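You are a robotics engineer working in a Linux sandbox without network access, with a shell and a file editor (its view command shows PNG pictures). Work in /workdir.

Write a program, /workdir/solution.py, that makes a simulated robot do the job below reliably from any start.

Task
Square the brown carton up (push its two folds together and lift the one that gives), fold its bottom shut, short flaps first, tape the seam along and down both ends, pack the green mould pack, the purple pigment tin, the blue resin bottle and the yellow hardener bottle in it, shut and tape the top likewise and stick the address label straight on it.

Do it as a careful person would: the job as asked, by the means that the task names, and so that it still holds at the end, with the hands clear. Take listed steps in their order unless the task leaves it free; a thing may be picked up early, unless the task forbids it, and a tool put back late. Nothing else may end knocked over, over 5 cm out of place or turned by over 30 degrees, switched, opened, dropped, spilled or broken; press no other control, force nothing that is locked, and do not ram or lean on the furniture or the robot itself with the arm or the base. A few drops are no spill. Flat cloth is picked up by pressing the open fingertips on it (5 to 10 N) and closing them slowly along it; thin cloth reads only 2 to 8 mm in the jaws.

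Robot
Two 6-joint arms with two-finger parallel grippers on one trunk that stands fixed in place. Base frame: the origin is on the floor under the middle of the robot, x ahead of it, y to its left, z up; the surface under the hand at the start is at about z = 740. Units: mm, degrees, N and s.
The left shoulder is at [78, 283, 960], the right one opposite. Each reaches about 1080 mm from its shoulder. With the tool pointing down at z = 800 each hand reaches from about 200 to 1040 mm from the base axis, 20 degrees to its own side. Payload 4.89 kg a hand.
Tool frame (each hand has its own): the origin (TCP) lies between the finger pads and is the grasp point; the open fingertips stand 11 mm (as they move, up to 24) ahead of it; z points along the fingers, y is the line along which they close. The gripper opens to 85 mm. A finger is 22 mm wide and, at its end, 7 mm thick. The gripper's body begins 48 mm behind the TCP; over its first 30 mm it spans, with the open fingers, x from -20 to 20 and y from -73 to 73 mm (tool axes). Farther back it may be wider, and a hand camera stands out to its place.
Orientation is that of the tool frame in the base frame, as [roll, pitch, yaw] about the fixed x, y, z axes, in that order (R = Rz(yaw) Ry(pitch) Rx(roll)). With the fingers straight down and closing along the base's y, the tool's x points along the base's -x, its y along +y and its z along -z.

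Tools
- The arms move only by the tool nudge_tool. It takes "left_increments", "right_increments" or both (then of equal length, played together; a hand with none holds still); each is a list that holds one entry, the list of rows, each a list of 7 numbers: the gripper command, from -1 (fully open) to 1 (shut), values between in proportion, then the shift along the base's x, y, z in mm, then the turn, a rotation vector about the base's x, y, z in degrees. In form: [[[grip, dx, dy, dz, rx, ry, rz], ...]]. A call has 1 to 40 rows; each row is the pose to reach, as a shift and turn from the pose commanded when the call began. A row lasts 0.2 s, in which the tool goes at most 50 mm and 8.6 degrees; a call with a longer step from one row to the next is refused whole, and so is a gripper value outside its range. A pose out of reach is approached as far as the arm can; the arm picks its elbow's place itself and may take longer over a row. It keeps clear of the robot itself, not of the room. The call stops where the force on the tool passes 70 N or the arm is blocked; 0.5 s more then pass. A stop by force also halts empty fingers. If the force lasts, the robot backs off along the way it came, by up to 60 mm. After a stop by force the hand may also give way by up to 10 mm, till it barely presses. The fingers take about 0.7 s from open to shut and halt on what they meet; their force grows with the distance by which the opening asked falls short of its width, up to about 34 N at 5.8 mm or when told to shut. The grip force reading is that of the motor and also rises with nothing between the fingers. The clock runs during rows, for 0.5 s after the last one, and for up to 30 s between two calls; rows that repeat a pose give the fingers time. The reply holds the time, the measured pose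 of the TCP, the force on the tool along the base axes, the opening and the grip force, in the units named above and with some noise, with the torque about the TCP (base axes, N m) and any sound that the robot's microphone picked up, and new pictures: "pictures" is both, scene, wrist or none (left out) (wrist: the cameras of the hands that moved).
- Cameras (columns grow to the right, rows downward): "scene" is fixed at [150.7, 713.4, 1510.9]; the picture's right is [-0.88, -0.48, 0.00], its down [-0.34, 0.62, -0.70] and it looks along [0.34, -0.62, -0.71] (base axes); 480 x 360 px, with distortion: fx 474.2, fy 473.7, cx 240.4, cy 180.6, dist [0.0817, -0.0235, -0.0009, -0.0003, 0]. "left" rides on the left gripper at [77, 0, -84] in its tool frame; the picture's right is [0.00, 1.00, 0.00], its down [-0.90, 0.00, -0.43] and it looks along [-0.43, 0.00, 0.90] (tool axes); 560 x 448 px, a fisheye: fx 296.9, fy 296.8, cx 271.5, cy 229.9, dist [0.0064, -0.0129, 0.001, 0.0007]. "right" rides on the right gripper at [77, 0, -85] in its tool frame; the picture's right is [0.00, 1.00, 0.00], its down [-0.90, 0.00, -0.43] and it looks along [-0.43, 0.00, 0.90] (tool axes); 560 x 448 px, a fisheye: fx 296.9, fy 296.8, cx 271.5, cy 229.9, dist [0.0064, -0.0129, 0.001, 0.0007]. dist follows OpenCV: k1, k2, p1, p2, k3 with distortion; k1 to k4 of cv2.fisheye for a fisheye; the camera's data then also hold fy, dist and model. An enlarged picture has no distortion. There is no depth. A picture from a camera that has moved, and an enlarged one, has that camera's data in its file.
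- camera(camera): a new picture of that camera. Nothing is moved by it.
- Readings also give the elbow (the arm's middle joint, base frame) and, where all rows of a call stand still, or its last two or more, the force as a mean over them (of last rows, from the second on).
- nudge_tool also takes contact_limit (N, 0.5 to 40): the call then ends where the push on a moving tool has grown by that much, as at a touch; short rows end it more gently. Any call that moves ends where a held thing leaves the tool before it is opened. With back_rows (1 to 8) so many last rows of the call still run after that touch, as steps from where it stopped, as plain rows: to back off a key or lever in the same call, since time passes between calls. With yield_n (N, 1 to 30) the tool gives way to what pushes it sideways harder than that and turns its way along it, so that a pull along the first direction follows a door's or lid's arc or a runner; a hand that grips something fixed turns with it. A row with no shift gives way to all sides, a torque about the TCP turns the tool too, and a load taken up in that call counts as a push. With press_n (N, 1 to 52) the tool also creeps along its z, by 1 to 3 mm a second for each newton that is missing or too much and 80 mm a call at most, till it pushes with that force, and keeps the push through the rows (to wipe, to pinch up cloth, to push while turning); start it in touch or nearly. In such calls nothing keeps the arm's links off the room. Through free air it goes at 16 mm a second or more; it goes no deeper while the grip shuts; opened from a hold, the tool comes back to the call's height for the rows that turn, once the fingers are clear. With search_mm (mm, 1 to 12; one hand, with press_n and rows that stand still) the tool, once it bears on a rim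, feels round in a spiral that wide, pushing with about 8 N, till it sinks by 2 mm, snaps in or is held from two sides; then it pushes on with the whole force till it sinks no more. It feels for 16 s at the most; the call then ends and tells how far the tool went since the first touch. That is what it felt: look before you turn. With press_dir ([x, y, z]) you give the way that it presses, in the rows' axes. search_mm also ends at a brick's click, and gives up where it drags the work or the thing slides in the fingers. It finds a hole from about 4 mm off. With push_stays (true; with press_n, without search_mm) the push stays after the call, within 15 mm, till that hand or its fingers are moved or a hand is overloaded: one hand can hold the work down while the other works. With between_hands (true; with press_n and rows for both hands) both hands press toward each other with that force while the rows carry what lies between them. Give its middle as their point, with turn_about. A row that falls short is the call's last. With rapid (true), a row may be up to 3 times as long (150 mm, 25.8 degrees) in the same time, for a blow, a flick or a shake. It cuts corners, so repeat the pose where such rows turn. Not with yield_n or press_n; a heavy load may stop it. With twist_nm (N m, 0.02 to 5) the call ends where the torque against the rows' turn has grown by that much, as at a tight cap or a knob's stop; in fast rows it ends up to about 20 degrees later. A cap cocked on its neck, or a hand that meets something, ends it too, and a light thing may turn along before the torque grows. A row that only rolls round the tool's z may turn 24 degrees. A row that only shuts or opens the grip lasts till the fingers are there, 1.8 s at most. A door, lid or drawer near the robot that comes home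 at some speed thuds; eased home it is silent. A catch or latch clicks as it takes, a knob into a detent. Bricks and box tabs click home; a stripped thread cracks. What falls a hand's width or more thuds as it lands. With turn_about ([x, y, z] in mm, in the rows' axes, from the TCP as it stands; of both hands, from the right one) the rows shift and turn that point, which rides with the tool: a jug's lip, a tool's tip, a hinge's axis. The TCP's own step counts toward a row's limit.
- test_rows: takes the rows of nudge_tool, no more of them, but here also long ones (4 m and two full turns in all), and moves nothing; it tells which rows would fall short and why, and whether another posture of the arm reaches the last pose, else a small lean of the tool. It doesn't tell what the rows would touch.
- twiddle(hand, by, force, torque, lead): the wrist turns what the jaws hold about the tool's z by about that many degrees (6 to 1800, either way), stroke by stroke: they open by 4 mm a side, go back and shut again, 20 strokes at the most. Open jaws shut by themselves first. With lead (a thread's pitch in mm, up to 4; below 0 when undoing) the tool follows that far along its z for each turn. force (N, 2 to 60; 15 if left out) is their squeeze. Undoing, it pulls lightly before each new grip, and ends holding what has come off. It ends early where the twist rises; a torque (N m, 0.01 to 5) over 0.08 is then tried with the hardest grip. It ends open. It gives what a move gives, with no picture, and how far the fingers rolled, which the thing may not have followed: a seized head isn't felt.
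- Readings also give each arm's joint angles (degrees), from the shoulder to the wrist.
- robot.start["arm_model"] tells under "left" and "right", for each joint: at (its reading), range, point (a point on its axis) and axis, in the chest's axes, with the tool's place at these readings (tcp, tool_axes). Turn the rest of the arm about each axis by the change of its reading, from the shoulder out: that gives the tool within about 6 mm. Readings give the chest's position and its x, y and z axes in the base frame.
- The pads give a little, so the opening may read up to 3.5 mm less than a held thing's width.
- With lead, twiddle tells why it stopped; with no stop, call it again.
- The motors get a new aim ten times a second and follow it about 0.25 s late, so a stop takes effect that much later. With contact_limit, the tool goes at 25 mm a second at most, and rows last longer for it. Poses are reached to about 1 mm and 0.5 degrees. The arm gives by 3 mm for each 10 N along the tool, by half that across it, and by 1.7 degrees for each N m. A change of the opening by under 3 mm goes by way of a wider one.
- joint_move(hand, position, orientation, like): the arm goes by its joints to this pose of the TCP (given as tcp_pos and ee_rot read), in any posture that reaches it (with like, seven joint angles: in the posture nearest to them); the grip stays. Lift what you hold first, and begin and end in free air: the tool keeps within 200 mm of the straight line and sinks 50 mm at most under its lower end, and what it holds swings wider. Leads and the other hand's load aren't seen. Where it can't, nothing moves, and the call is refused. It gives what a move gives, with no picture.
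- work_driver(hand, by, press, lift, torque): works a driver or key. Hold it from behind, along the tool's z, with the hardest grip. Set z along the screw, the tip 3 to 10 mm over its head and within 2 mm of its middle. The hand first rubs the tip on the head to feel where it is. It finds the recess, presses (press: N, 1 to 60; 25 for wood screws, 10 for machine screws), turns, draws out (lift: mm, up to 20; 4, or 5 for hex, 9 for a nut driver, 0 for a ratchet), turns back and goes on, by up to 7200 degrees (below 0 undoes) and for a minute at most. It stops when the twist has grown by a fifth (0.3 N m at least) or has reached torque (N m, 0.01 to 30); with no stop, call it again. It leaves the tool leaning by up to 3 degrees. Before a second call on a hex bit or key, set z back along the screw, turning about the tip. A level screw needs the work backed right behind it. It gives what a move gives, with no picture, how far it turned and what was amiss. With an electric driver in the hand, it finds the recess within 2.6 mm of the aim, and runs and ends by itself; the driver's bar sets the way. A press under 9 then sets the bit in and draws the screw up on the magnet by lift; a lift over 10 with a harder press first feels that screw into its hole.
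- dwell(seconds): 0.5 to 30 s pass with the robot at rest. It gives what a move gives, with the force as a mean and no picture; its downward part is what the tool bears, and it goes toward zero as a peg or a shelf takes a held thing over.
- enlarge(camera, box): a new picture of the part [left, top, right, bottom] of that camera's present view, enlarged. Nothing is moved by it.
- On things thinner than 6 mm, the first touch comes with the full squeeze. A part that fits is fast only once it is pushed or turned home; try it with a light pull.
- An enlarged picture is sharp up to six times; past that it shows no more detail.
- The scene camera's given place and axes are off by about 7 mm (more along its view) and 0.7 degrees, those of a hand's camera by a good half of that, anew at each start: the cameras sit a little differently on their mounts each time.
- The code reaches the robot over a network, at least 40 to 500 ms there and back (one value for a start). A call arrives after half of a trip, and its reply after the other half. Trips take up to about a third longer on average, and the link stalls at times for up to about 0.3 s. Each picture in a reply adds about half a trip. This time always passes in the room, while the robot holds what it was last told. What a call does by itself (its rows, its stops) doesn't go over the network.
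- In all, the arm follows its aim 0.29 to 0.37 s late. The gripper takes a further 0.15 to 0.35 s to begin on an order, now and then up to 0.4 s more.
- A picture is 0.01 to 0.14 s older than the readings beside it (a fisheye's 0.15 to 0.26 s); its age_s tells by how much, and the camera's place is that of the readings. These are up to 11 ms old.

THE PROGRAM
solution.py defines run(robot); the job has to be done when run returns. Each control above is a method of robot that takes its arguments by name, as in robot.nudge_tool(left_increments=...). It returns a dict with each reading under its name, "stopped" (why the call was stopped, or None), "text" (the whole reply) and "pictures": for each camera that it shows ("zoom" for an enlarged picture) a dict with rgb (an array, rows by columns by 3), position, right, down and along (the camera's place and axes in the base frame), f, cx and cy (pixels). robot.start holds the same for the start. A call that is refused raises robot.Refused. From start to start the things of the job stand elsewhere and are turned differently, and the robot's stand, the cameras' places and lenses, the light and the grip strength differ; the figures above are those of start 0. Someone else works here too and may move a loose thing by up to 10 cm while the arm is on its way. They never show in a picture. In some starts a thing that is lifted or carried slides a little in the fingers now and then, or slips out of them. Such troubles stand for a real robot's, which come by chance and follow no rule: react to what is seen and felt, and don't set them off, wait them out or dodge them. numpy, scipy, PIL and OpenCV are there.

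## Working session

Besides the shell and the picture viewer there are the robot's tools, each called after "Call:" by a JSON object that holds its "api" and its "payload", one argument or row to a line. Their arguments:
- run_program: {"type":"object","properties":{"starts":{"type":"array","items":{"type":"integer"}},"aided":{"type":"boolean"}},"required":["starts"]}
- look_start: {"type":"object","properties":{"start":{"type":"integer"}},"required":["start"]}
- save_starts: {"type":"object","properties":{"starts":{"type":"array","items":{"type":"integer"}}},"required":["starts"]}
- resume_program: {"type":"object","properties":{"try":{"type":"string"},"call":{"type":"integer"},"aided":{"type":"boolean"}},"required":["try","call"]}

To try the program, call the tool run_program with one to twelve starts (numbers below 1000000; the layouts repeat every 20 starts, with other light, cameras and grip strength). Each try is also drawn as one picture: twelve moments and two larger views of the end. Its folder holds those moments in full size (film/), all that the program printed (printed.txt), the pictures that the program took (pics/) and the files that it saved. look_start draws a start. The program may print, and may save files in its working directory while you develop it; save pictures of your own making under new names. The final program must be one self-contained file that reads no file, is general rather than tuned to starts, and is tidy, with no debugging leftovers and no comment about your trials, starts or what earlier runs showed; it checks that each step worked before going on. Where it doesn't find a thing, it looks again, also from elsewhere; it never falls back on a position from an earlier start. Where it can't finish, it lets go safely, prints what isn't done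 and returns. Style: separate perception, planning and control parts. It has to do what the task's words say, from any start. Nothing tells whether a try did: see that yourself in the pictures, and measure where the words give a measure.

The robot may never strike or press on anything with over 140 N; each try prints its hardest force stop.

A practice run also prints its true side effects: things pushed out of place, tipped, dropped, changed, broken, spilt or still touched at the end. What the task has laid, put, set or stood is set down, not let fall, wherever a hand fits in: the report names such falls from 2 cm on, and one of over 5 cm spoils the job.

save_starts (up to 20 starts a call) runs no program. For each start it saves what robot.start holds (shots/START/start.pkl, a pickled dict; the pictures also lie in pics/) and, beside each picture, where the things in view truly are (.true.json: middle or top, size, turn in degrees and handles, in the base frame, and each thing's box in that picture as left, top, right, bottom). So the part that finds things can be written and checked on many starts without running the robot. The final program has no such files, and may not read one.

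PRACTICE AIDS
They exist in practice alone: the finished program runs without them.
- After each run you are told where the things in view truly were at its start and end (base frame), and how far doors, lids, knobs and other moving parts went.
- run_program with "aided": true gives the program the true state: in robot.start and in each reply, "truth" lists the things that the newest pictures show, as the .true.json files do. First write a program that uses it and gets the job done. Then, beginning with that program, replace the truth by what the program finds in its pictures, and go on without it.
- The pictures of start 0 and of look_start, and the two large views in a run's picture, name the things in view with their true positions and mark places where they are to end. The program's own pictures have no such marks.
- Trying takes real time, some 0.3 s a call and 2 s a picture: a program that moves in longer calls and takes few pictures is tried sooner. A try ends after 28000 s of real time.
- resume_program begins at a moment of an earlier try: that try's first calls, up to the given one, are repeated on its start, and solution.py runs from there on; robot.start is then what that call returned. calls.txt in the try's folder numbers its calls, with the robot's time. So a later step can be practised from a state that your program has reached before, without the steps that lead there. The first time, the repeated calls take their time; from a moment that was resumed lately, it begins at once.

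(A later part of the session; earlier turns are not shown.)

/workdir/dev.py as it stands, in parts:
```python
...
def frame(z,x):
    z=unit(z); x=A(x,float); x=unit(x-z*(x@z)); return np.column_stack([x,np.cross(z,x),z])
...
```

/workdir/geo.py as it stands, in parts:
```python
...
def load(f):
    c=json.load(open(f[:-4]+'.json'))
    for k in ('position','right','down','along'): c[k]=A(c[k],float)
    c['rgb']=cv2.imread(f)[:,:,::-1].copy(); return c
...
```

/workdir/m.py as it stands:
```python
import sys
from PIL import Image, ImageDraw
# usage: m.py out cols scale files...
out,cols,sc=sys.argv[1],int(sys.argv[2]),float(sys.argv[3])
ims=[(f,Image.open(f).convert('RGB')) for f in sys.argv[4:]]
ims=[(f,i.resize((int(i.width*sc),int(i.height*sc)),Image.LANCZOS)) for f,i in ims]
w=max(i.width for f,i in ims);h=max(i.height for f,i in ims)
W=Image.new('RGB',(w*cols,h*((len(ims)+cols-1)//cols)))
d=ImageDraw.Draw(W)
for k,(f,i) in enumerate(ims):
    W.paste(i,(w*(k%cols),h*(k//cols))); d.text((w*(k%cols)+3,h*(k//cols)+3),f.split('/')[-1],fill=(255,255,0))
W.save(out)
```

```bash
cd /workdir
cat > core.py <<'E'
import numpy as np
from scipy.spatial.transform import Rotation

# ---------------------------------------------------------------- geometry

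HANDS = ("left", "right")
SIDE = {"left": 1, "right": -1}
X, Y, Z = np.eye(3)


def vec(*values):
    return np.array(values, float)


def dot(a, b):
    return (a * b).sum(-1)


def norm(v):
    return np.linalg.norm(v, axis=-1)


def unit(v):
    return v / (norm(v)[..., None] + 1e-12)


def sin(degrees):
    return np.sin(np.radians(degrees))


def cos(degrees):
    return np.cos(np.radians(degrees))


def wrap(degrees, period=360):
    return (degrees + period / 2) % period - period / 2


def heading(v):
    return np.degrees(np.arctan2(v[..., 1], v[..., 0]))


def turn(rotvec):
    return Rotation.from_rotvec(rotvec, degrees=True).as_matrix()


def rotvec(matrix):
    return Rotation.from_matrix(matrix).as_rotvec(degrees=True)


def rx(degrees):
    return turn(X * degrees)


def ry(degrees):
    return turn(Y * degrees)


def rz(degrees):
    return turn(Z * degrees)


DOWN = ry(180)


class Frame:
    """A rigid pose; `@` chains frames or maps points out of the frame."""

    def __init__(self, p=(0, 0, 0), R=np.eye(3)):
        self.p, self.R = np.array(p, float), R

    def __matmul__(self, other):
        if isinstance(other, Frame):
            return Frame(self.p + self.R @ other.p, self.R @ other.R)
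        return self.p + np.asarray(other, float) @ self.R.T

    def __add__(self, shift):
        return Frame(self.p + shift, self.R)

    def inverse(self):
        return Frame(-self.R.T @ self.p, self.R.T)

    def toward(self, other, part):
        return Frame(self.p + (other.p - self.p) * part, turn(rotvec(other.R @ self.R.T) * part) @ self.R)

    def apart(self, other):
        return norm(other.p - self.p), norm(rotvec(other.R @ self.R.T))

    @property
    def yaw(self):
        return heading(self.R[:, 0])


class Failed(Exception):
    """A step cannot be finished."""


# ---------------------------------------------------------------- the robot's shape

TABLE = 740.0
UPPER_ARM, FOREARM, ARM_OFFSET, WRIST_LINK, WRIST_TO_TCP = 425.0, 392.0, 134.0, 100.0, 242.1
JOINT_LOW, JOINT_HIGH = vec(-165, -90, 12, -60, 8, -171), vec(165, 107, 158, 267, 168, 171)
COLUMN = {hand: vec(60, 420 * SIDE[hand], 960) for hand in HANDS}


def level(angle):
    return np.stack([cos(angle), sin(angle), 0 * angle], -1)


def joints_for(hand, p, R):
    """Joint angles of the elbow-up posture for tool poses (any number at once)."""
    side, z = SIDE[hand], R[..., 2]
    wrist = p - WRIST_TO_TCP * z - COLUMN[hand]
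    swing = heading(wrist) + side * np.degrees(np.arcsin(np.clip(ARM_OFFSET / norm(wrist[..., :2]), -1, 1)))
    ahead, normal = level(swing), level(swing + 90)
    link = unit(np.cross(z, normal))
    end = wrist - WRIST_LINK * link
    u, v = dot(end, ahead), end[..., 2]
    bend = np.degrees(np.arccos(np.clip((u * u + v * v - UPPER_ARM ** 2 - FOREARM ** 2) / (2 * UPPER_ARM * FOREARM), -1, 1)))
    lean = np.degrees(np.arctan2(u, v) - np.arctan2(FOREARM * sin(bend), UPPER_ARM + FOREARM * cos(bend)))
    pitch = wrap(lean + bend - 14 - np.degrees(np.arctan2(dot(link, ahead), link[..., 2]))) + 104
    yaw = 90 + side * np.degrees(np.arctan2(dot(z, normal), dot(z, np.cross(normal, link))))
    roll = side * np.degrees(np.arctan2(dot(np.cross(link, R[..., 0]), z), -dot(link, R[..., 0])))
    return np.stack([-side * swing, lean, bend, pitch, yaw, roll], -1)


def arm_at(hand, q):
    """Tool position, tool axes and the arm's links (start, end, radius) for joint angles."""
    side = SIDE[hand]
    q = np.asarray(q, float)
    ahead, normal = level(-side * q[..., 0]), level(90 - side * q[..., 0])

    def along(angle):
        return ahead * sin(angle)[..., None] + Z * cos(angle)[..., None]

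    base, inward = COLUMN[hand] + 0 * ahead, -side * normal
    elbow = base + UPPER_ARM * along(q[..., 1])
    end = elbow + FOREARM * along(q[..., 1] + q[..., 2])
    link = along(q[..., 1] + q[..., 2] - q[..., 3] + 90)
    wrist = end + ARM_OFFSET * inward + WRIST_LINK * link
    z = np.cross(normal, link) * sin(q[..., 4:5]) + inward * cos(q[..., 4:5])
    x = -link * cos(q[..., 5:6]) + side * np.cross(z, link) * sin(q[..., 5:6])
    links = [(base - 160 * Z, base + 10 * Z, 62), (base, base + 148 * inward, 62),
             (base + 138 * inward, elbow + 138 * inward, 52), (elbow + 148 * inward, elbow + 7 * inward, 60),
             (elbow + 7 * inward, end + 7 * inward, 42), (end - 8 * inward, end + 70 * inward, 42),
             (wrist - 115 * link, wrist - 50 * link, 42), (wrist - 15 * z, wrist + 100 * z, 41)]
    return wrist + WRIST_TO_TCP * z, np.stack([x, np.cross(z, x), z], -1), links


def tip_reach(opening):
    """How far the fingertips stand ahead of the TCP."""
    return np.sqrt(57.15 ** 2 - (opening / 2 - 4.9) ** 2) - 33


def gripper_balls(opening):
    """The gripper as balls (x, y, z, radius) in the tool frame."""
    tip, half = tip_reach(opening), opening / 2
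    balls = [(0, 0, -80, 32), (0, 0, -110, 38), (87, 0, -98, 21), (58, 0, -112, 14), (-47, 0, -110, 19)]
    for s in (1, -1):
        balls += [(x, s * (half + 4), tip - z, 6) for x in (-5, 5) for z in (6, 17, 28)]
        balls += [(0, s * (half + 9), tip - 42, 15), (0, s * (half * 0.7 + 24), tip - 60, 19), (0, s * (44 + half * 0.22), -62, 19)]
    return np.array(balls, float)


def fingertip(point, R, opening, edge=0):
    """Tool pose that puts the fingertips (edge -1 or 1: their far or camera-side edge) at a point."""
    return Frame(point - R @ vec(11 * edge, 0, tip_reach(opening)), R)


# ---------------------------------------------------------------- planning: clearance


class Block:
    """An obstacle: a box about a frame's origin, with edges rounded by `blunt`."""

    def __init__(self, frame, size, blunt=0):
        self.frame, self.half, self.blunt = frame, np.array(size, float) / 2, blunt

    def distance(self, points):
        over = np.abs((points - self.frame.p) @ self.frame.R) - (self.half - self.blunt)
        return norm(np.maximum(over, 0)) + np.minimum(over.max(-1), 0) - self.blunt

    def balls(self, radius=12):
        radius = min(radius, self.half.min())
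        axes = [np.linspace(radius - h, h - radius, int((h - radius) / 14) + 2) for h in self.half]
        grid = np.stack(np.meshgrid(*axes), -1).reshape(-1, 3)
        grid = grid[(np.abs(grid) > self.half - radius - 0.1).sum(1) >= 2]
        return np.column_stack([self.frame @ grid, np.full(len(grid), radius)])


TRUNK = Block(Frame((20, 0, 600)), (320, 1100, 410))
FAR_LINKS, LINK_BALLS = 3, (3, 4, 9, 4, 11, 3, 3, 5)


class Sweep:
    """One arm along a series of tool poses, as balls."""

    def __init__(self, hand, poses, opening, load=None):
        p, R = np.array([f.p for f in poses]), np.array([f.R for f in poses])
        self.q = joints_for(hand, p, R)
        links = arm_at(hand, self.q)[2]
        arm = [np.concatenate([a + (b - a) * t, np.full((len(p), 1), r)], -1)
               for (a, b, r), count in zip(links, LINK_BALLS) for t in np.linspace(0, 1, count)]
        tool = gripper_balls(opening) if load is None else np.vstack([gripper_balls(opening), load])
        tool = np.concatenate([p[:, None] + np.einsum("nij,kj->nki", R, tool[:, :3]),
                               np.broadcast_to(tool[:, 3:], (len(p), len(tool), 1))], -1)
        self.balls = np.concatenate([np.stack(arm, 1), tool], 1)
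        self.trunk, self.rest = np.split(self.balls, [sum(LINK_BALLS[:FAR_LINKS])], 1)

    def ease(self):
        """Margin to the joint limits and the arm's own links, on the scale of a clearance in mm."""
        limits = 4 * np.minimum(self.q - JOINT_LOW, JOINT_HIGH - self.q).min()
        if len(self.q) > 1 and np.abs(np.diff(self.q, axis=0)).max() > 100:
            return -1000.0
        wrist = self.balls[:, sum(LINK_BALLS[:6]):]
        forearm = self.balls[:, sum(LINK_BALLS[:4]):sum(LINK_BALLS[:5])]
        return min(limits, 2 * (ball_gap(self.trunk, wrist) - 30), ball_gap(forearm, self.balls[:, sum(LINK_BALLS):]) - 10)

    def gap(self, blocks):
        return min((block.distance(self.rest[..., :3]) - self.rest[..., 3]).min() for block in [TRUNK, *blocks])


def ball_gap(a, b):
    """Least gap between two sets of balls, moment by moment."""
    squares = dot(a[..., :3], a[..., :3])[:, :, None] + dot(b[..., :3], b[..., :3])[:, None] - 2 * a[..., :3] @ b[..., :3].swapaxes(1, 2)
    return (np.sqrt(np.maximum(squares, 0)) - a[:, :, None, 3] - b[:, None, :, 3]).min()


def densify(paths, step=45.0, angle=8.0):
    """Waypoints of one or both hands, filled in evenly and in step."""
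    dense = {hand: [path[0]] for hand, path in paths.items()}
    for k in range(1, len(next(iter(paths.values())))):
        count = max(max(d / step, a / angle) for d, a in (path[k - 1].apart(path[k]) for path in paths.values()))
        count = max(1, int(np.ceil(count - 1e-6)))
        for hand, path in paths.items():
            dense[hand] += [path[k - 1].toward(path[k], i / count) for i in range(1, count + 1)]
    return dense


def joint_line(hand, start, end, count=12):
    """Poses along a straight line in joint space."""
    q0, q1 = (joints_for(hand, f.p, f.R) for f in (start, end))
    p, R, _ = arm_at(hand, q0 + (q1 - q0) * np.linspace(0, 1, count + 1)[1:-1, None])
    return [start, *map(Frame, p, R), end]


def best_of(options, score, enough=np.inf):
    """The option with the highest score, or the first that scores enough."""
    top, choice = -np.inf, None
    for option in options:
        value = score(option)
        if value > top:
            top, choice = value, option
            if top >= enough:
                break
    return choice, top


# ---------------------------------------------------------------- control: the arms


class Arms:
    """Keeps track of what both hands were told and moves them."""

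    def __init__(self, robot):
        self.robot, self.reply = robot, robot.start
        self.aim = {hand: self.pose(hand) for hand in HANDS}
        self.opening = {hand: 85.0 for hand in HANDS}
        self.load = {hand: None for hand in HANDS}

    def pose(self, hand):
        angles = self.reply[hand + "_ee_rot"]
        return Frame(self.reply[hand + "_tcp_pos"], Rotation.from_euler("xyz", angles, degrees=True).as_matrix())

    def force(self, hand):
        return np.array(self.reply[hand + "_ft_force"], float)

    def torque(self, hand):
        return np.array(self.reply[hand + "_ft_torque"], float)

    def width(self, hand):
        return self.reply[hand + "_opening"]

    def clearance(self, paths, blocks, openings=None, step=60.0):
        """Least room along paths of one or both hands; a hand without a path stands still."""
        dense = densify(paths, step, step / 4)
        openings = {**self.opening, **(openings or {})}
        sweeps = {hand: Sweep(hand, dense.get(hand, [self.aim[hand]]), openings[hand], self.load[hand]) for hand in HANDS}
        room = min(min(sweeps[hand].ease(), sweeps[hand].gap(blocks)) for hand in paths)
        return min(room, ball_gap(sweeps["left"].balls, sweeps["right"].balls))

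    def follow(self, paths, speed=200.0, spin=38.0, hold=0, openings=None, **options):
        """Goes through waypoints. Returns why the robot stopped early, or None."""
        self.opening.update(openings or {})
        rows = densify({hand: [self.aim[hand], *path] for hand, path in paths.items()}, speed * 0.2, spin * 0.2)
        rows = {hand: path[1:] + path[-1:] * hold for hand, path in rows.items()}
        for first in range(0, len(next(iter(rows.values()))), 40):
            part = {hand: path[first:first + 40] for hand, path in rows.items()}
            increments = {hand + "_increments": [[self.row(hand, pose) for pose in path]] for hand, path in part.items()}
            self.reply = self.robot.nudge_tool(**increments, **options)
            stop = self.reply["stopped"] or ("out of reach" if "out of reach" in self.reply["text"] else None)
            for hand, path in part.items():
                self.aim[hand] = self.pose(hand) if stop else path[-1]
            if stop:
                return stop
        return None

    def row(self, hand, pose):
        aim = self.aim[hand]
        grip = np.clip(1 - self.opening[hand] / 42.5, -1, 1)
        return [float(v) for v in (grip, *(pose.p - aim.p), *rotvec(pose.R @ aim.R.T))]

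    def move(self, paths, **options):
        """As follow, where nothing should stop the hands."""
        stop = self.follow(paths, **options)
        if stop:
            raise Failed(f"a move was stopped ({stop})")

    def shift(self, hand, by, **options):
        return self.follow({hand: [self.aim[hand] + by]}, **options)

    def grip(self, hand, opening, hold=3):
        return self.follow({hand: [self.aim[hand]]}, openings={hand: opening}, hold=hold)

    def routes(self, goals):
        """Ways through free air, the plain ones first."""
        for rise, fall in ((0, 0), (60, 60), (0, 120), (120, 0), (140, 140), (0, 240), (240, 0), (240, 240)):
            for line in (lambda hand, a, b: [a.toward(b, t) for t in np.linspace(0, 1, 13)], joint_line):
                yield {hand: [self.aim[hand], *line(hand, self.aim[hand] + rise * Z, goal + fall * Z), goal]
                       for hand, goal in goals.items()}

    def travel(self, goals, blocks, openings=None):
        """Brings hands to poses through free air, round the obstacles."""
        wide = {hand: max(self.opening[hand], (openings or {}).get(hand, 0)) for hand in goals}
        ends = min(self.clearance({hand: [pose[hand]] for hand in goals}, blocks, wide) for pose in (self.aim, goals))
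        wanted = min(25.0, ends - 2)
        route, room = best_of(self.routes(goals), lambda route: self.clearance(route, blocks, wide), wanted)
        if room < min(wanted, 8.0):
            raise Failed(f"no free way for the hands ({room:.0f} mm)")
        self.move({hand: path[1:] for hand, path in thin_out(route).items()}, speed=240, spin=42, openings=openings)


def thin_out(paths, step=47.0, angle=8.3):
    """Resamples paths evenly, one waypoint to a row."""
    count = len(next(iter(paths.values())))
    lengths = [max(max(d / step, a / angle) for d, a in (path[k].apart(path[k + 1]) for path in paths.values()))
               for k in range(count - 1)]
    marks = np.concatenate([[0], np.cumsum(np.maximum(lengths, 1e-6))])
    places = np.interp(np.linspace(0, marks[-1], int(marks[-1]) + 2), marks, np.arange(count)).clip(0, count - 1 - 1e-9)
    return {hand: [path[int(s)].toward(path[int(s) + 1], s % 1) for s in places] for hand, path in paths.items()}
E
cat > dbg.py <<'E'
from core import *
import time,pickle,json,glob
np.set_printoptions(precision=1,suppress=True,linewidth=170)
def show(a,tag,hs=HANDS):
    for h in hs:
        p=a.pose(h); print('%s t%.0f %s p%s e%s F%s T%s o%.1f'%(tag,a.reply['clock'],h[0],p.p.round(),p.p-a.aim[h].p,a.force(h),np.array2string(a.torque(h),precision=2),a.width(h)))
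TR={}
def note(r):
    for t in r.get('truth') or []: TR[t['name']]=t
    return r
def angles(r):
    note(r); o=[]
    for t in r.get('truth') or []:
        if t['name']=='brown carton': o.append('C%s y%.0f t%.0f'%(np.array(t['centre']),t['yaw'],t['tilt']))
        elif 'brown carton' in t['name'] and 'now' in t: o.append('%s=%.0f'%(''.join(w[:2] for w in t['name'].split()[2:]),t['now']))
    print('   ',' '.join(sorted(o)))
def zoom(robot,P,half,k):
    d=np.array(P,float)-k['position']; x,y,z=d@k['right'],d@k['down'],d@k['along']; u=k['cx']+k['f']*x/z; v=k['cy']+k['f']*y/z
    return note(robot.enlarge(camera='scene',box=[int(max(0,u-half)),int(max(0,v-half)),int(min(480,u+half)),int(min(360,v+half))]))
def layout(s):
    T={}
    for f in glob.glob(f'/workdir/shots/{s}/pics/*.true.json'):
        for t in json.load(open(f))['things']: T[t['name']]=t
    return T
def scenecam(s): return pickle.load(open(f'/workdir/shots/{s}/start.pkl','rb'))['pictures']['scene']
def blocks_of(T):
    B={}
    for n,t in T.items():
        if 'size' in t and len(t['size'])==3 and 'brown' not in n:
            f=Frame(t['centre'],rz(t['yaw']))
            if t['size'][2]>250:
                if f.R[0,1]<0: f=f@Frame(R=rz(180))
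                B[n]=Block(f@Frame((0,0,0),rx(-33)),(420,20,310))
            else: B[n]=Block(f,t['size'])
    return B
def resume(robot):
    a=Arms(robot)
    for h in HANDS: a.opening[h]=0. if a.reply[h+'_grasp_force']>8 else min(85.,round(a.width(h)))
    return a
E
python3 - <<'E'
from dbg import *
for h in HANDS:
    q=vec(-21.6,7.5,123.6,127.5,80.6,-112.0) if h=='left' else vec(27.5,10,133.7,170.7,103.5,24.2)
    p,R,_=arm_at(h,q); print(p,joints_for(h,p,R))
T=layout(3); print({n:(t['centre'],t['size'],t['yaw']) for n,t in T.items() if 'size' in t and len(t['size'])==3 and t['size'][2]>100}); 
print({n:(t['centre'],t['size'],t['yaw']) for n,t in layout(0).items() if 'size' in t and len(t['size'])==3 and t['size'][2]>100})
E
```

```text
[529. 419. 879.] [ -21.6    7.5  123.6  127.5   80.6 -112. ]
[ 469.4 -119.5  898.3] [ 27.5  10.  133.7 170.7 103.5  24.2]
{'label feeder': ([735.0, -189.0, 808.0], [72.0, 140.0, 136.0], -86.0)}
{'label feeder': ([648.0, -119.0, 808.0], [72.0, 140.0, 136.0], -90.0), 'carton leaflet': ([737.0, 196.0, 873.0], [420.0, 193.0, 265.0], -88.0)}
```

```bash
cd /workdir; sed -i 's/rx(-33)),(420,20,310)/rx(-36)),(420,20,330)/' dbg.py
cat > job.py <<'E'
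from dbg import *
import itertools
def square(a,F,blocks,dwell=0):
    w=40; y=F.R[:,1]; dz={h:0 for h in HANDS}
    L=lambda yy,z,t=8: fingertip(F@(0,yy,z+dz['left']),F.R@rx(-t)@rz(-90)@DOWN,w,-1)
    R=lambda yy,z: fingertip(F@(0,yy,z+dz['right']),F.R@rx(8)@rz(-90)@DOWN,w,1)
    a.travel({'left':L(104,100),'right':R(-234,100)},blocks,{'left':w,'right':w})
    a.move({'left':[L(104,10)],'right':[R(-234,10)]})
    for h in HANDS:
        a.shift(h,-25*Z,contact_limit=3,speed=15); dz[h]=a.pose(h).p[2]-R(0,-dz['right']).p[2]-22*sin(8); a.shift(h,2*Z)
    print('dz',dz)
    a.move({'left':[L(104,3.6),L(96,3.6),L(84,3.6)],'right':[R(-234,8),R(-226,8),R(-214,8)]},speed=25,hold=1); show(a,'sq')
    l=[];r=[]
    for th,sq in((8,11),(14,10),(20,7),(30,3),(40,1),(50,0),(60,0),(70,0),(78,0),(86,0)):
        s=110*(1-cos(th)); t=np.interp(th,[60,86],[8,22])
        l.append(L(96-s-sq,.6+22*sin(t),t)); r.append(R(-95-s-132*cos(th)+sq,4+np.interp(th,[30,70,86],[134,132,130])*sin(th)))
    a.move({'left':l[:4],'right':r[:4]},speed=40); a.move({'left':l[4:],'right':r[4:]},speed=70)
    arc=lambda th,rr:R(-95-s-rr*cos(th),4+rr*sin(th))
    a.move({'right':[arc(86,127)]})
    p=a.aim['left']; a.move({'left':[p+y*12+Z*12,p+y*50+Z*150,p+y*110+Z*220]})
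    print(a.follow({'right':[arc(th,128) for th in (95,105,115,125,135)]},speed=70,hold=2+dwell)); show(a,'over',['right'])
    angles(a.robot.camera(camera='scene'))
    print(a.follow({'right':[arc(th,130) for th in (125,115,105,95,90)]},speed=70))
    a.shift('right',-y*10+Z*40)
def carry_paths(U0,U1,half,alpha,tilt,lift,size,spot=(0,0),w=60):
    """U: carton frame, y = squeeze axis toward the left hand"""
    def hand(h,U,gap):
        s=SIDE[h]; return U@fingertip(vec(spot[0],s*(half+gap),spot[1]),ry(alpha)@rx(-tilt*s)@rz(-90*s)@DOWN,w)
    yaw=wrap(heading(U1.R[:,1])-heading(U0.R[:,1])); roll=rotvec(U0.R.T@rz(-yaw)@U1.R)[1]
    Us=[U0]
    for t in np.linspace(0,1,10):
        R=rz(yaw*t)@U0.R@ry(roll*t); p=U0.p+(U1.p-U0.p)*t; p[2]=TABLE+np.abs(R[2])@size/2+lift; Us.append(Frame(p,R))
    Us.append(U1+5*Z)
    return dict(near={h:[hand(h,U0+90*Z,35),hand(h,U0,22)] for h in HANDS},squeeze={h:[hand(h,U0,-3.5)] for h in HANDS},
      carry={h:[hand(h,U,-3.5) for U in Us] for h in HANDS},down={h:[hand(h,U1+-1*Z,-3.5)] for h in HANDS},
      off={h:[hand(h,U1,8),hand(h,U1,22)] for h in HANDS},away={h:[hand(h,U1+120*Z,40)] for h in HANDS})
def whole(P): return {h:sum((p[h] for p in P.values()),[]) for h in HANDS}
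def carry(a,P,blocks,U0,size):
    a.travel({h:p[0] for h,p in P['near'].items()},blocks+[Block(U0,size)],{h:60 for h in HANDS})
    a.move({h:p[1:] for h,p in P['near'].items()})
    a.move(P['squeeze'],speed=40,hold=2); show(a,'squeeze')
    a.move(P['carry'],speed=120,spin=28,hold=1); show(a,'carried')
    a.move(P['down'],speed=20,hold=1); show(a,'down'); angles(a.robot.camera(camera='scene'))
    a.move(P['off'],speed=60); a.move(P['away'])
E
cat > /tmp/an.py <<'E'
import sys; sys.path.insert(0,'/workdir')
from job import *
class R: start=pickle.load(open('/workdir/shots/3/start.pkl','rb'))
a=Arms(R); T=layout(3); B=list(blocks_of(T).values())
t=T['brown carton']; F=Frame([*t['centre'][:2],740],rz(t['yaw']+90)); U0=F@Frame((0,-80,68.5))
t0=time.time()
for yaw in (0,-90,90):
  for al in (-50,-35,-20):
    o=[]
    for tilt in (25,35):
        U1=Frame((470,30,856),rz(yaw)@ry(90)); P=carry_paths(U0,U1,98.5,al,tilt,15,vec(232,197,137))
        o.append(round(a.clearance(whole(P),B,{h:60 for h in HANDS})))
    print(yaw,al,o)
print(time.time()-t0)
E
python3 /tmp/an.py
```

```text
0 -50 [20, 13]
0 -35 [36, 27]
0 -20 [6, 7]
-90 -50 [-10, -48]
-90 -35 [-48, -48]
-90 -20 [-48, -48]
90 -50 [-48, -48]
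90 -35 [-48, -48]
90 -20 [-48, -65]
0.6305301189422607
```

```bash
cd /workdir; cat > solution.py <<'E'
import sys; sys.path.insert(0,'/workdir')
from job import *
def run(robot):
    a=Arms(robot); T=layout(3); B=list(blocks_of(T).values()); k=scenecam(3)
    t=T['brown carton']; F=Frame([*t['centre'][:2],740],rz(t['yaw']+90))
    square(a,F,B,dwell=15)
    r=robot.camera(camera='scene'); angles(r)
    t=TR['brown carton back wall']; t2=TR['brown carton']
    U0=Frame([*(np.array(t['centre'][:2])+t2['centre'][:2])/2,808.5],F.R); size=vec(232,197,137)
    U1=Frame((480,20,856),ry(90))
    P=carry_paths(U0,U1,98.5,-35,25,15,size); print(a.clearance(whole(P),B,{h:60 for h in HANDS}))
    carry(a,P,B,U0,size); zoom(robot,U1.p,70,k)
    U0=Frame(U1.p); U1=Frame(U1.p,rz(-90)); size=vec(137,197,232)
    P=carry_paths(U0,U1,98.5,0,25,4,size); print(a.clearance(whole(P),B,{h:60 for h in HANDS}))
    carry(a,P,B,U0,size); angles(zoom(robot,U1.p,70,k))
E
```

```text
(no output)
```

Call:
{"api": "run_program", "payload": {
  "starts": [3],
  "aided": true
}}

```text
start 3: the program ran to its end; ended at 69 s after 34 calls; force stops 0; side effects: none; picture: runs/019_start3/film.png
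truly, at the start (base frame, mm): brown carton middle [484.0, 70.0, 742.0], turned -93.0 degrees; green mould pack middle [357.0, -225.0, 761.0], turned -91.0 degrees; brown carton inside top [440.0, 72.0, 808.0], turned -93.0 degrees; purple pigment tin middle [335.0, -40.0, 756.0], turned 156.0 degrees; blue resin bottle middle [656.0, -36.0, 780.0], turned -128.0 degrees; yellow hardener bottle middle [556.0, -219.0, 775.0], turned -7.0 degrees; address label middle [655.0, -194.0, 815.0], turned -86.0 degrees; upper cottage storey middle [535.0, -308.0, 767.0], turned -110.0 degrees; red cottage roof middle [632.0, -338.0, 771.0], turned -90.0 degrees; lower cottage storey middle [457.0, -353.0, 763.0], turned -75.0 degrees; red tape gun middle [503.0, 263.0, 769.0], turned 3.0 degrees; label feeder middle [735.0, -189.0, 808.0], turned -86.0 degrees; garden base middle [532.0, -538.0, 753.0], turned -90.0 degrees; red turret top middle [382.0, -293.0, 754.0], turned -90.0 degrees; brown carton left top flap middle [566.0, 96.0, 748.0], turned to 0.0 degrees (shut 90.0, open 0.0); battery tea light middle [372.0, -373.0, 757.0], turned -90.0 degrees
truly, at the end (base frame, mm): brown carton middle [488.0, 35.0, 742.0], turned -95.0 degrees; green mould pack middle [357.0, -225.0, 761.0], turned -91.0 degrees; brown carton inside top [443.0, 39.0, 808.0], turned -95.0 degrees; purple pigment tin middle [335.0, -40.0, 756.0], turned 156.0 degrees; blue resin bottle middle [656.0, -36.0, 780.0], turned -128.0 degrees; yellow hardener bottle middle [556.0, -219.0, 775.0], turned -7.0 degrees; address label middle [655.0, -194.0, 815.0], turned -86.0 degrees; brown carton back bottom flap middle [393.0, -76.0, 797.0], turned to 0.0 degrees (shut 90.0, open 0.0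); brown carton left top flap middle [570.0, 64.0, 771.0], turned to 0.0 degrees (shut 90.0, open 0.0); brown carton back top flap middle [560.0, -92.0, 797.0], turned to 0.0 degrees (shut 90.0, open 0.0); brown carton left bottom flap middle [411.0, 78.0, 771.0], turned to 0.0 degrees (shut 90.0, open 0.0); brown carton front top flap middle [571.0, 27.0, 742.0], turned to 0.0 degrees (shut 90.0, open 0.0); brown carton front bottom flap middle [404.0, 42.0, 742.0], turned to 0.0 degrees (shut 90.0, open 0.0); brown carton back wall middle [477.0, -84.0, 797.0], turned to 156.7 degrees (shut 90.0, open 0.0); brown carton left wall middle [491.0, 71.0, 771.0], turned to 23.3 degrees (shut 90.0, open 0.0); brown carton right bottom flap middle [394.0, -113.0, 768.0], turned to -0.0 degrees (shut 90.0, open 0.0)
truly, parts that move: brown carton left top flap turns from 90 (shut) to 0 (open) degrees: 0 at the start, 0 to 0 on the way, 0 at the end; brown carton left wall turns from 90 (shut) to 0 (open) degrees: 2 at the start, 2 to 88 on the way, 23.3 at the end; brown carton right wall turns from 90 (shut) to 0 (open) degrees: 2 at the start, 2 to 88 on the way, 23.3 at the end; brown carton back wall turns from 90 (shut) to 0 (open) degrees: 178 at the start, 92 to 178 on the way, 156.7 at the end; brown carton left bottom flap turns from 90 (shut) to 0 (open) degrees: 0 at the start, 0 to 0 on the way, 0 at the end; brown carton right bottom flap turns from 90 (shut) to 0 (open) degrees: -0 at the start, -0 to -0 on the way, -0 at the end; brown carton right top flap turns from 90 (shut) to 0 (open) degrees: -0 at the start, -0 to -0 on the way, -0 at the end; brown carton back bottom flap turns from 90 (shut) to 0 (open) degrees: 0 at the start, 0 to 0 on the way,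 0 at the end
dz {'left': np.float64(0.36528156775018683), 'right': np.float64(0.2652815677502778)}
sq t12 l p[491. 177. 765.] e[2.2 9.  0.9] F[ 2.1 32.  -0.3] T[ 0.64 -0.05 -0.2 ] o39.9
sq t12 r p[ 472. -168.  770.] e[ -0.5 -10.3   1.1] F[ -1.2 -33.2   1. ] T[-0.6   0.02  0.08] o40.1
None
over t28 r p[478. -51. 855.] e[ 0.6 -0.6 -0. ] F[ 0.6 -0.1  0.1] T[-0.02  0.    0.05] o40.1
    C[482.  24. 742.] y-93 t0 babofl=-0 batofl=-0 bawa=142 frbofl=0 frtofl=0 lewa=38 ribofl=-0 ritofl=-0 riwa=38
None
    C[482.  24. 742.] y-93 t0 babofl=-0 batofl=-0 bawa=142 lewa=38 ribofl=-0 ritofl=-0 riwa=38
29.853221816858763
squeeze t42 l p[476.  77. 823.] e[0.3 1.2 0.8] F[-0.1  0.8 -1.4] T[0.01 0.   0.03] o60.1
squeeze t42 r p[ 464. -129.  823.] e[-0.7 -0.1  0.8] F[-0.1 -0.8  1.1] T[-0.01  0.01  0.04] o60.1
carried t47 l p[494. 122. 872.] e[ 0.9 -0.4  1.6] F[-0.1  0.4 -0.2] T[-0.03 -0.01  0.  ] o60.1
carried t47 r p[491. -83. 872.] e[-2.2  0.2  1.8] F[ 0.4 -0.4  0. ] T[-0.02 -0.03  0.02] o60.1
down t49 l p[495. 123. 865.] e[ 1.  -0.2  0.2] F[-0.2 -0.1 -0.2] T[-0.02 -0.02  0.01] o60.1
down t49 r p[492. -82. 866.] e[-1.4  0.8  1.8] F[0.9 0.5 0.1] T[ 0.    0.01 -0.02] o60.1
    C[488.  35. 742.] y-95 t0 babofl=0 batofl=0 bawa=157 lebofl=0 letofl=0 lewa=23 ribofl=-0 ritofl=-0 riwa=23
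40.68628865815026
squeeze t58 l p[481. 122. 873.] e[ 0.8 -0.5  0.3] F[-0.3  0.2  0.1] T[ 0.03  0.03 -0.01] o60.1
squeeze t58 r p[480. -82. 873.] e[-0.1  1.3  0.5] F[ 0.5 -0.1  0. ] T[0.01 0.02 0.01] o60.1
carried t63 l p[583.  19. 878.] e[ 0.2 -1.3  0.2] F[ 0.1 -0.7 -0.5] T[ 0.01 -0.01  0.01] o60.1
carried t63 r p[376.  21. 878.] e[-0.9  0.6  0.4] F[ 0.1 -0.4 -0.6] T[ 0.01 -0.02  0.02] o60.1
down t65 l p[583.  20. 872.] e[ 0.  -0.   0.4] F[0.4 0.4 0. ] T[ 0.02  0.01 -0.01] o60.1
down t65 r p[377.  20. 872.] e[-0.5 -0.3  0.1] F[ 0.7 -1.1  0.8] T[ 0.03  0.   -0.01] o60.1
    C[488.  35. 742.] y-95 t0 babofl=0 batofl=0 bawa=157 frbofl=0 frtofl=0 lebofl=0 letofl=0 lewa=23 ribofl=-0
    C[488.  35. 742.] y-95 t0 babofl=0 batofl=0 bawa=157 frbofl=0 frtofl=0 lebofl=0 letofl=0 lewa=23 ribofl=-0
```

```bash
cd /workdir; cat runs/019_start3/calls.txt | head -17 | tr '\n' ';'; ls runs/019_start3/film; python3 m.py v/a.png 3 1.2 $(ls runs/019_start3/film/* | sed -n 2,7p)
```

```text
1 3.2 s nudge_tool;2 4.7 s nudge_tool;3 6.3 s nudge_tool;4 7.4 s nudge_tool;5 9.1 s nudge_tool;6 10.1 s nudge_tool;7 12.3 s nudge_tool;8 15.0 s nudge_tool;9 17.8 s nudge_tool;10 18.9 s nudge_tool;11 21.3 s nudge_tool;12 27.5 s nudge_tool;13 27.8 s camera;14 30.5 s nudge_tool;15 31.7 s nudge_tool;16 32.0 s camera;17 38.5 s nudge_tool;00_0s.png
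01_6s.png
02_12s.png
03_28s.png
04_28s.png
05_32s.png
06_39s.png
07_47s.png
08_49s.png
09_64s.png
10_65s.png
11_69s.png
```

View /workdir/v/a.png

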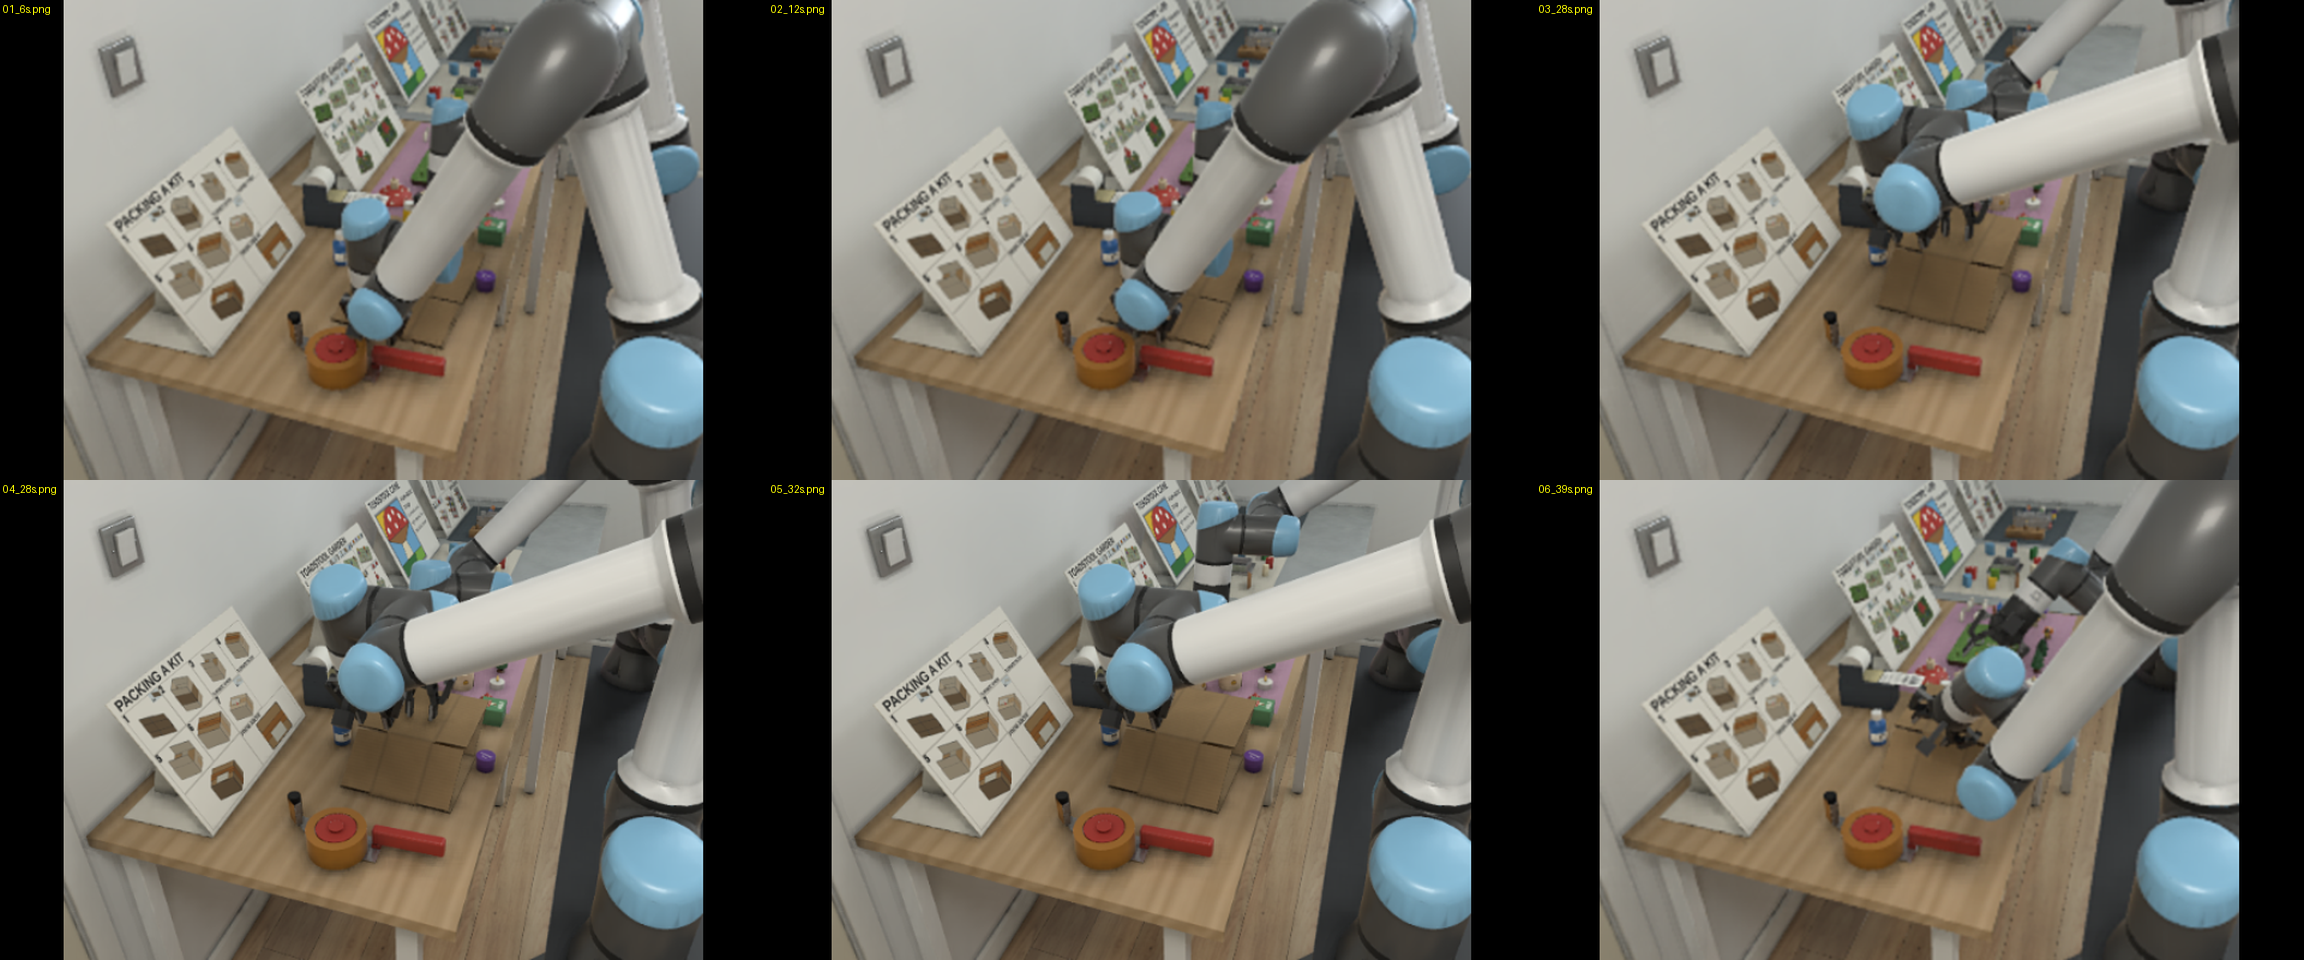

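```bash
cd /workdir; python3 - <<'E'
s=open('job.py').read()
i=s.index("    l=[];r=[]"); j=s.index("def carry_paths")
s=s[:i]+'''    l=[];r=[]
    for th,sq in((8,11),(14,10),(20,7),(30,3),(40,1),(50,0),(60,0),(70,0),(80,0),(90,0),(99,0),(107,0)):
        s=110*(1-cos(min(th,90))); t=np.interp(th,[55,107],[8,42]); z=.6+22*sin(t)+np.interp(th,[60,100],[0,4])
        l.append(L(96-s-sq+np.interp(th,[60,90],[0,2])-(z-4)*cos(max(th,70))/sin(max(th,70))*(th>65),z,t)); r.append(R(-95-s-132*cos(th)+sq,4+np.interp(th,[30,70,90,107],[134,132,130,129])*sin(th)))
    a.move({'left':l[:4],'right':r[:4]},speed=40); a.move({'left':l[4:],'right':r[4:]},speed=70,spin=20); show(a,'107'); angles(a.robot.camera(camera='scene'))
    arc=lambda th,rr,lead=0:R(-95-s-rr*cos(th)+lead,4+rr*sin(th))
    a.move({'right':[arc(110,128,1)]})
    p=a.aim['left']; a.move({'left':[p+y*15+Z*10,p+y*60+Z*70,Frame(p.p+y*130+Z*220,L(0,0,25).R)]}); show(a,'left off',['right'])
    a.move({'right':[arc(116,129,4),arc(123,130,8),arc(129,131,10)]},speed=50); show(a,'129',['right'])
    print(a.follow({'right':[arc(142,131,10)]},speed=25,contact_limit=8)); show(a,'over',['right'])
    a.shift('right',0*Z,hold=dwell); show(a,'over',['right'])
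    angles(a.robot.camera(camera='scene'))
    print(a.follow({'right':[arc(125,131,8),arc(115,132,6),arc(105,133,4),arc(95,135,2),arc(88,150),arc(88,180)]},speed=70))
'''+s[j:]
open('job.py','w').write(s)
E
```

```text
(no output)
```

Call:
{"api": "run_program", "payload": {
  "starts": [3],
  "aided": true
}}

```text
start 3: the program crashed; ended at 55 s after 25 calls; force stops 0; side effects: none; picture: runs/020_start3/film.png
truly, at the start (base frame, mm): brown carton middle [484.0, 70.0, 742.0], turned -93.0 degrees; green mould pack middle [357.0, -225.0, 761.0], turned -91.0 degrees; brown carton inside top [440.0, 72.0, 808.0], turned -93.0 degrees; purple pigment tin middle [335.0, -40.0, 756.0], turned 156.0 degrees; blue resin bottle middle [656.0, -36.0, 780.0], turned -128.0 degrees; yellow hardener bottle middle [556.0, -219.0, 775.0], turned -7.0 degrees; address label middle [655.0, -194.0, 815.0], turned -86.0 degrees; upper cottage storey middle [535.0, -308.0, 767.0], turned -110.0 degrees; red cottage roof middle [632.0, -338.0, 771.0], turned -90.0 degrees; lower cottage storey middle [457.0, -353.0, 763.0], turned -75.0 degrees; red tape gun middle [503.0, 263.0, 769.0], turned 3.0 degrees; label feeder middle [735.0, -189.0, 808.0], turned -86.0 degrees; garden base middle [532.0, -538.0, 753.0], turned -90.0 degrees; red turret top middle [382.0, -293.0, 754.0], turned -90.0 degrees; brown carton left top flap middle [566.0, 96.0, 748.0], turned to 0.0 degrees (shut 90.0, open 0.0); battery tea light middle [372.0, -373.0, 757.0], turned -90.0 degrees
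truly, at the end (base frame, mm): brown carton middle [414.0, 22.0, 856.0], turned -89.0 degrees; green mould pack middle [357.0, -225.0, 761.0], turned -91.0 degrees; brown carton inside top [480.0, 23.0, 901.0], turned -89.0 degrees; purple pigment tin middle [335.0, -40.0, 756.0], turned 156.0 degrees; blue resin bottle middle [656.0, -36.0, 780.0], turned -128.0 degrees; yellow hardener bottle middle [556.0, -219.0, 775.0], turned -7.0 degrees; address label middle [655.0, -194.0, 815.0], turned -86.0 degrees; brown carton right wall middle [482.0, -78.0, 856.0], turned to 86.8 degrees (shut 90.0, open 0.0); brown carton left wall middle [479.0, 116.0, 856.0], turned to 86.8 degrees (shut 90.0, open 0.0); brown carton left bottom flap middle [479.0, 116.0, 936.0], turned to -0.0 degrees (shut 90.0, open 0.0); brown carton right bottom flap middle [482.0, -78.0, 936.0], turned to -0.0 degrees (shut 90.0, open 0.0); brown carton right top flap middle [482.0, -78.0, 777.0], turned to -0.0 degrees (shut 90.0, open 0.0); brown carton left top flap middle [479.0, 116.0, 777.0], turned to -0.0 degrees (shut 90.0, open 0.0); brown carton back wall middle [547.0, 17.0, 856.0], turned to 93.2 degrees (shut 90.0, open 0.0); brown carton back bottom flap middle [547.0, 17.0, 940.0], turned to 0.0 degrees (shut 90.0, open 0.0); brown carton back top flap middle [547.0, 17.0, 773.0], turned to -0.3 degrees (shut 90.0, open 0.0)
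truly, parts that move: brown carton left top flap turns from 90 (shut) to 0 (open) degrees: 0 at the start, 0 to 0 on the way, -0 at the end; brown carton left wall turns from 90 (shut) to 0 (open) degrees: 2 at the start, 2 to 134.7 on the way, 86.8 at the end; brown carton right wall turns from 90 (shut) to 0 (open) degrees: 2 at the start, 2 to 134.7 on the way, 86.8 at the end; brown carton back wall turns from 90 (shut) to 0 (open) degrees: 178 at the start, 45.3 to 178 on the way, 93.2 at the end; brown carton left bottom flap turns from 90 (shut) to 0 (open) degrees: 0 at the start, 0 to 0 on the way, -0 at the end; brown carton right bottom flap turns from 90 (shut) to 0 (open) degrees: -0 at the start, -0 to -0 on the way, -0 at the end; brown carton right top flap turns from 90 (shut) to 0 (open) degrees: -0 at the start, -0 to -0 on the way, -0 at the end; brown carton back bottom flap turns from 90 (shut) to 0 (open) degrees: 0 at the start, 0 to 0 on the way, 0 at the end
-0.57 -0.01  0.06] o40.1
107 t19 l p[485.  85. 769.] e[ 0.4 -0.6  0.1] F[ 0.2  1.6 -1.1] T[ 0.07  0.02 -0.04] o39.9
107 t19 r p[ 473. -109.  890.] e[-1.5  1.3  1.8] F[1.  0.2 5.4] T[ 0.06  0.01 -0.07] o40.1
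    C[478. -38. 747.] y-93 t3 babofl=0 batofl=0 bawa=70 lebofl=0 letofl=0 lewa=110 ribofl=-0 ritofl=-0 riwa=110
left off t23 r p[ 473. -103.  888.] e[-1.6  0.7  2.9] F[-0.3  0.3  8. ] T[ 0.09  0.   -0.06] o40.1
129 t25 r p[476. -56. 868.] e[-1.5  0.3  1.8] F[ 0.1 -0.5  2.5] T[ 0.03 -0.01  0.01] o40.1
stopped in row 5 (right hand): the force on the tool changed by as much as was asked; the commanded pose now lies on the row's line, as far along as the tool got
over t27 r p[477. -47. 859.] e[0. 0. 0.] F[0.6 0.6 2.2] T[ 0.03  0.03 -0.03] o40.1
over t31 r p[477. -48. 858.] e[ 0.  -1.1 -1.3] F[ 0.  -0.3  0.1] T[-0.01 -0.03 -0.02] o40.1
    C[479. -27. 742.] y-93 t0 babofl=0 batofl=0 bawa=45 frbofl=0 frtofl=0 lewa=135 ribofl=-0 ritofl=-0 riwa=135
None
    C[479. -24. 742.] y-93 t0 babofl=0 batofl=0 bawa=90 letofl=-0 lewa=90 ribofl=-0 ritofl=-0 riwa=90
30.486758718304714
squeeze t46 l p[477.  92. 824.] e[ 2.2 12.9  2.3] F[ 1.9 41.5  0.9] T[ 0.54 -0.06  0.04] o61.3
squeeze t46 r p[ 465. -138.  822.] e[  0.7 -11.9   0.1] F[ -2.2 -42.   -0.5] T[-0.52 -0.05 -0.17] o62.3
carried t51 l p[496. 134. 875.] e[ 2.2 11.5  4.1] F[-0.6 35.9  1.4] T[ 0.11  0.13 -0.46] o61.3
carried t51 r p[495. -96. 869.] e[  1.4 -13.1  -1.2] F[  0.6 -36.2  -2.2] T[-0.38 -0.13  0.3 ] o61.3
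down t53 l p[497. 136. 870.] e[ 3.1 12.8  5. ] F[-0.4 40.   5.4] T[-0.06  0.12 -0.57] o61.9
down t53 r p[495. -95. 865.] e[  1.8 -11.9   0.7] F[  0.6 -36.1   4.2] T[-0.21  0.24  0.34] o62.8
    C[415.  24. 859.] y-89 t90 babofl=0 batofl=0 bawa=94 lebofl=-0 letofl=-0 lewa=86 ribofl=-0 ritofl=-0 riwa=86
Traceback (most recent call last):
  File "solution.py", line 12, in run
    carry(a,P,B,U0,size); zoom(robot,U1.p,70,k)
    ~~~~~^^^^^^^^^^^^^^^
  File "/workdir/job.py", line 45, in carry
    a.move(P['off'],speed=60); a.move(P['away'])
    ~~~~~~^^^^^^^^^^^^^^^^^^^
  File "/workdir/core.py", line 317, in move
    raise Failed(f"a move was stopped ({stop})")
core.Failed: a move was stopped (stopped in row 3 (right hand): the held thing left the tool; the commanded pose is now the measured one)
```

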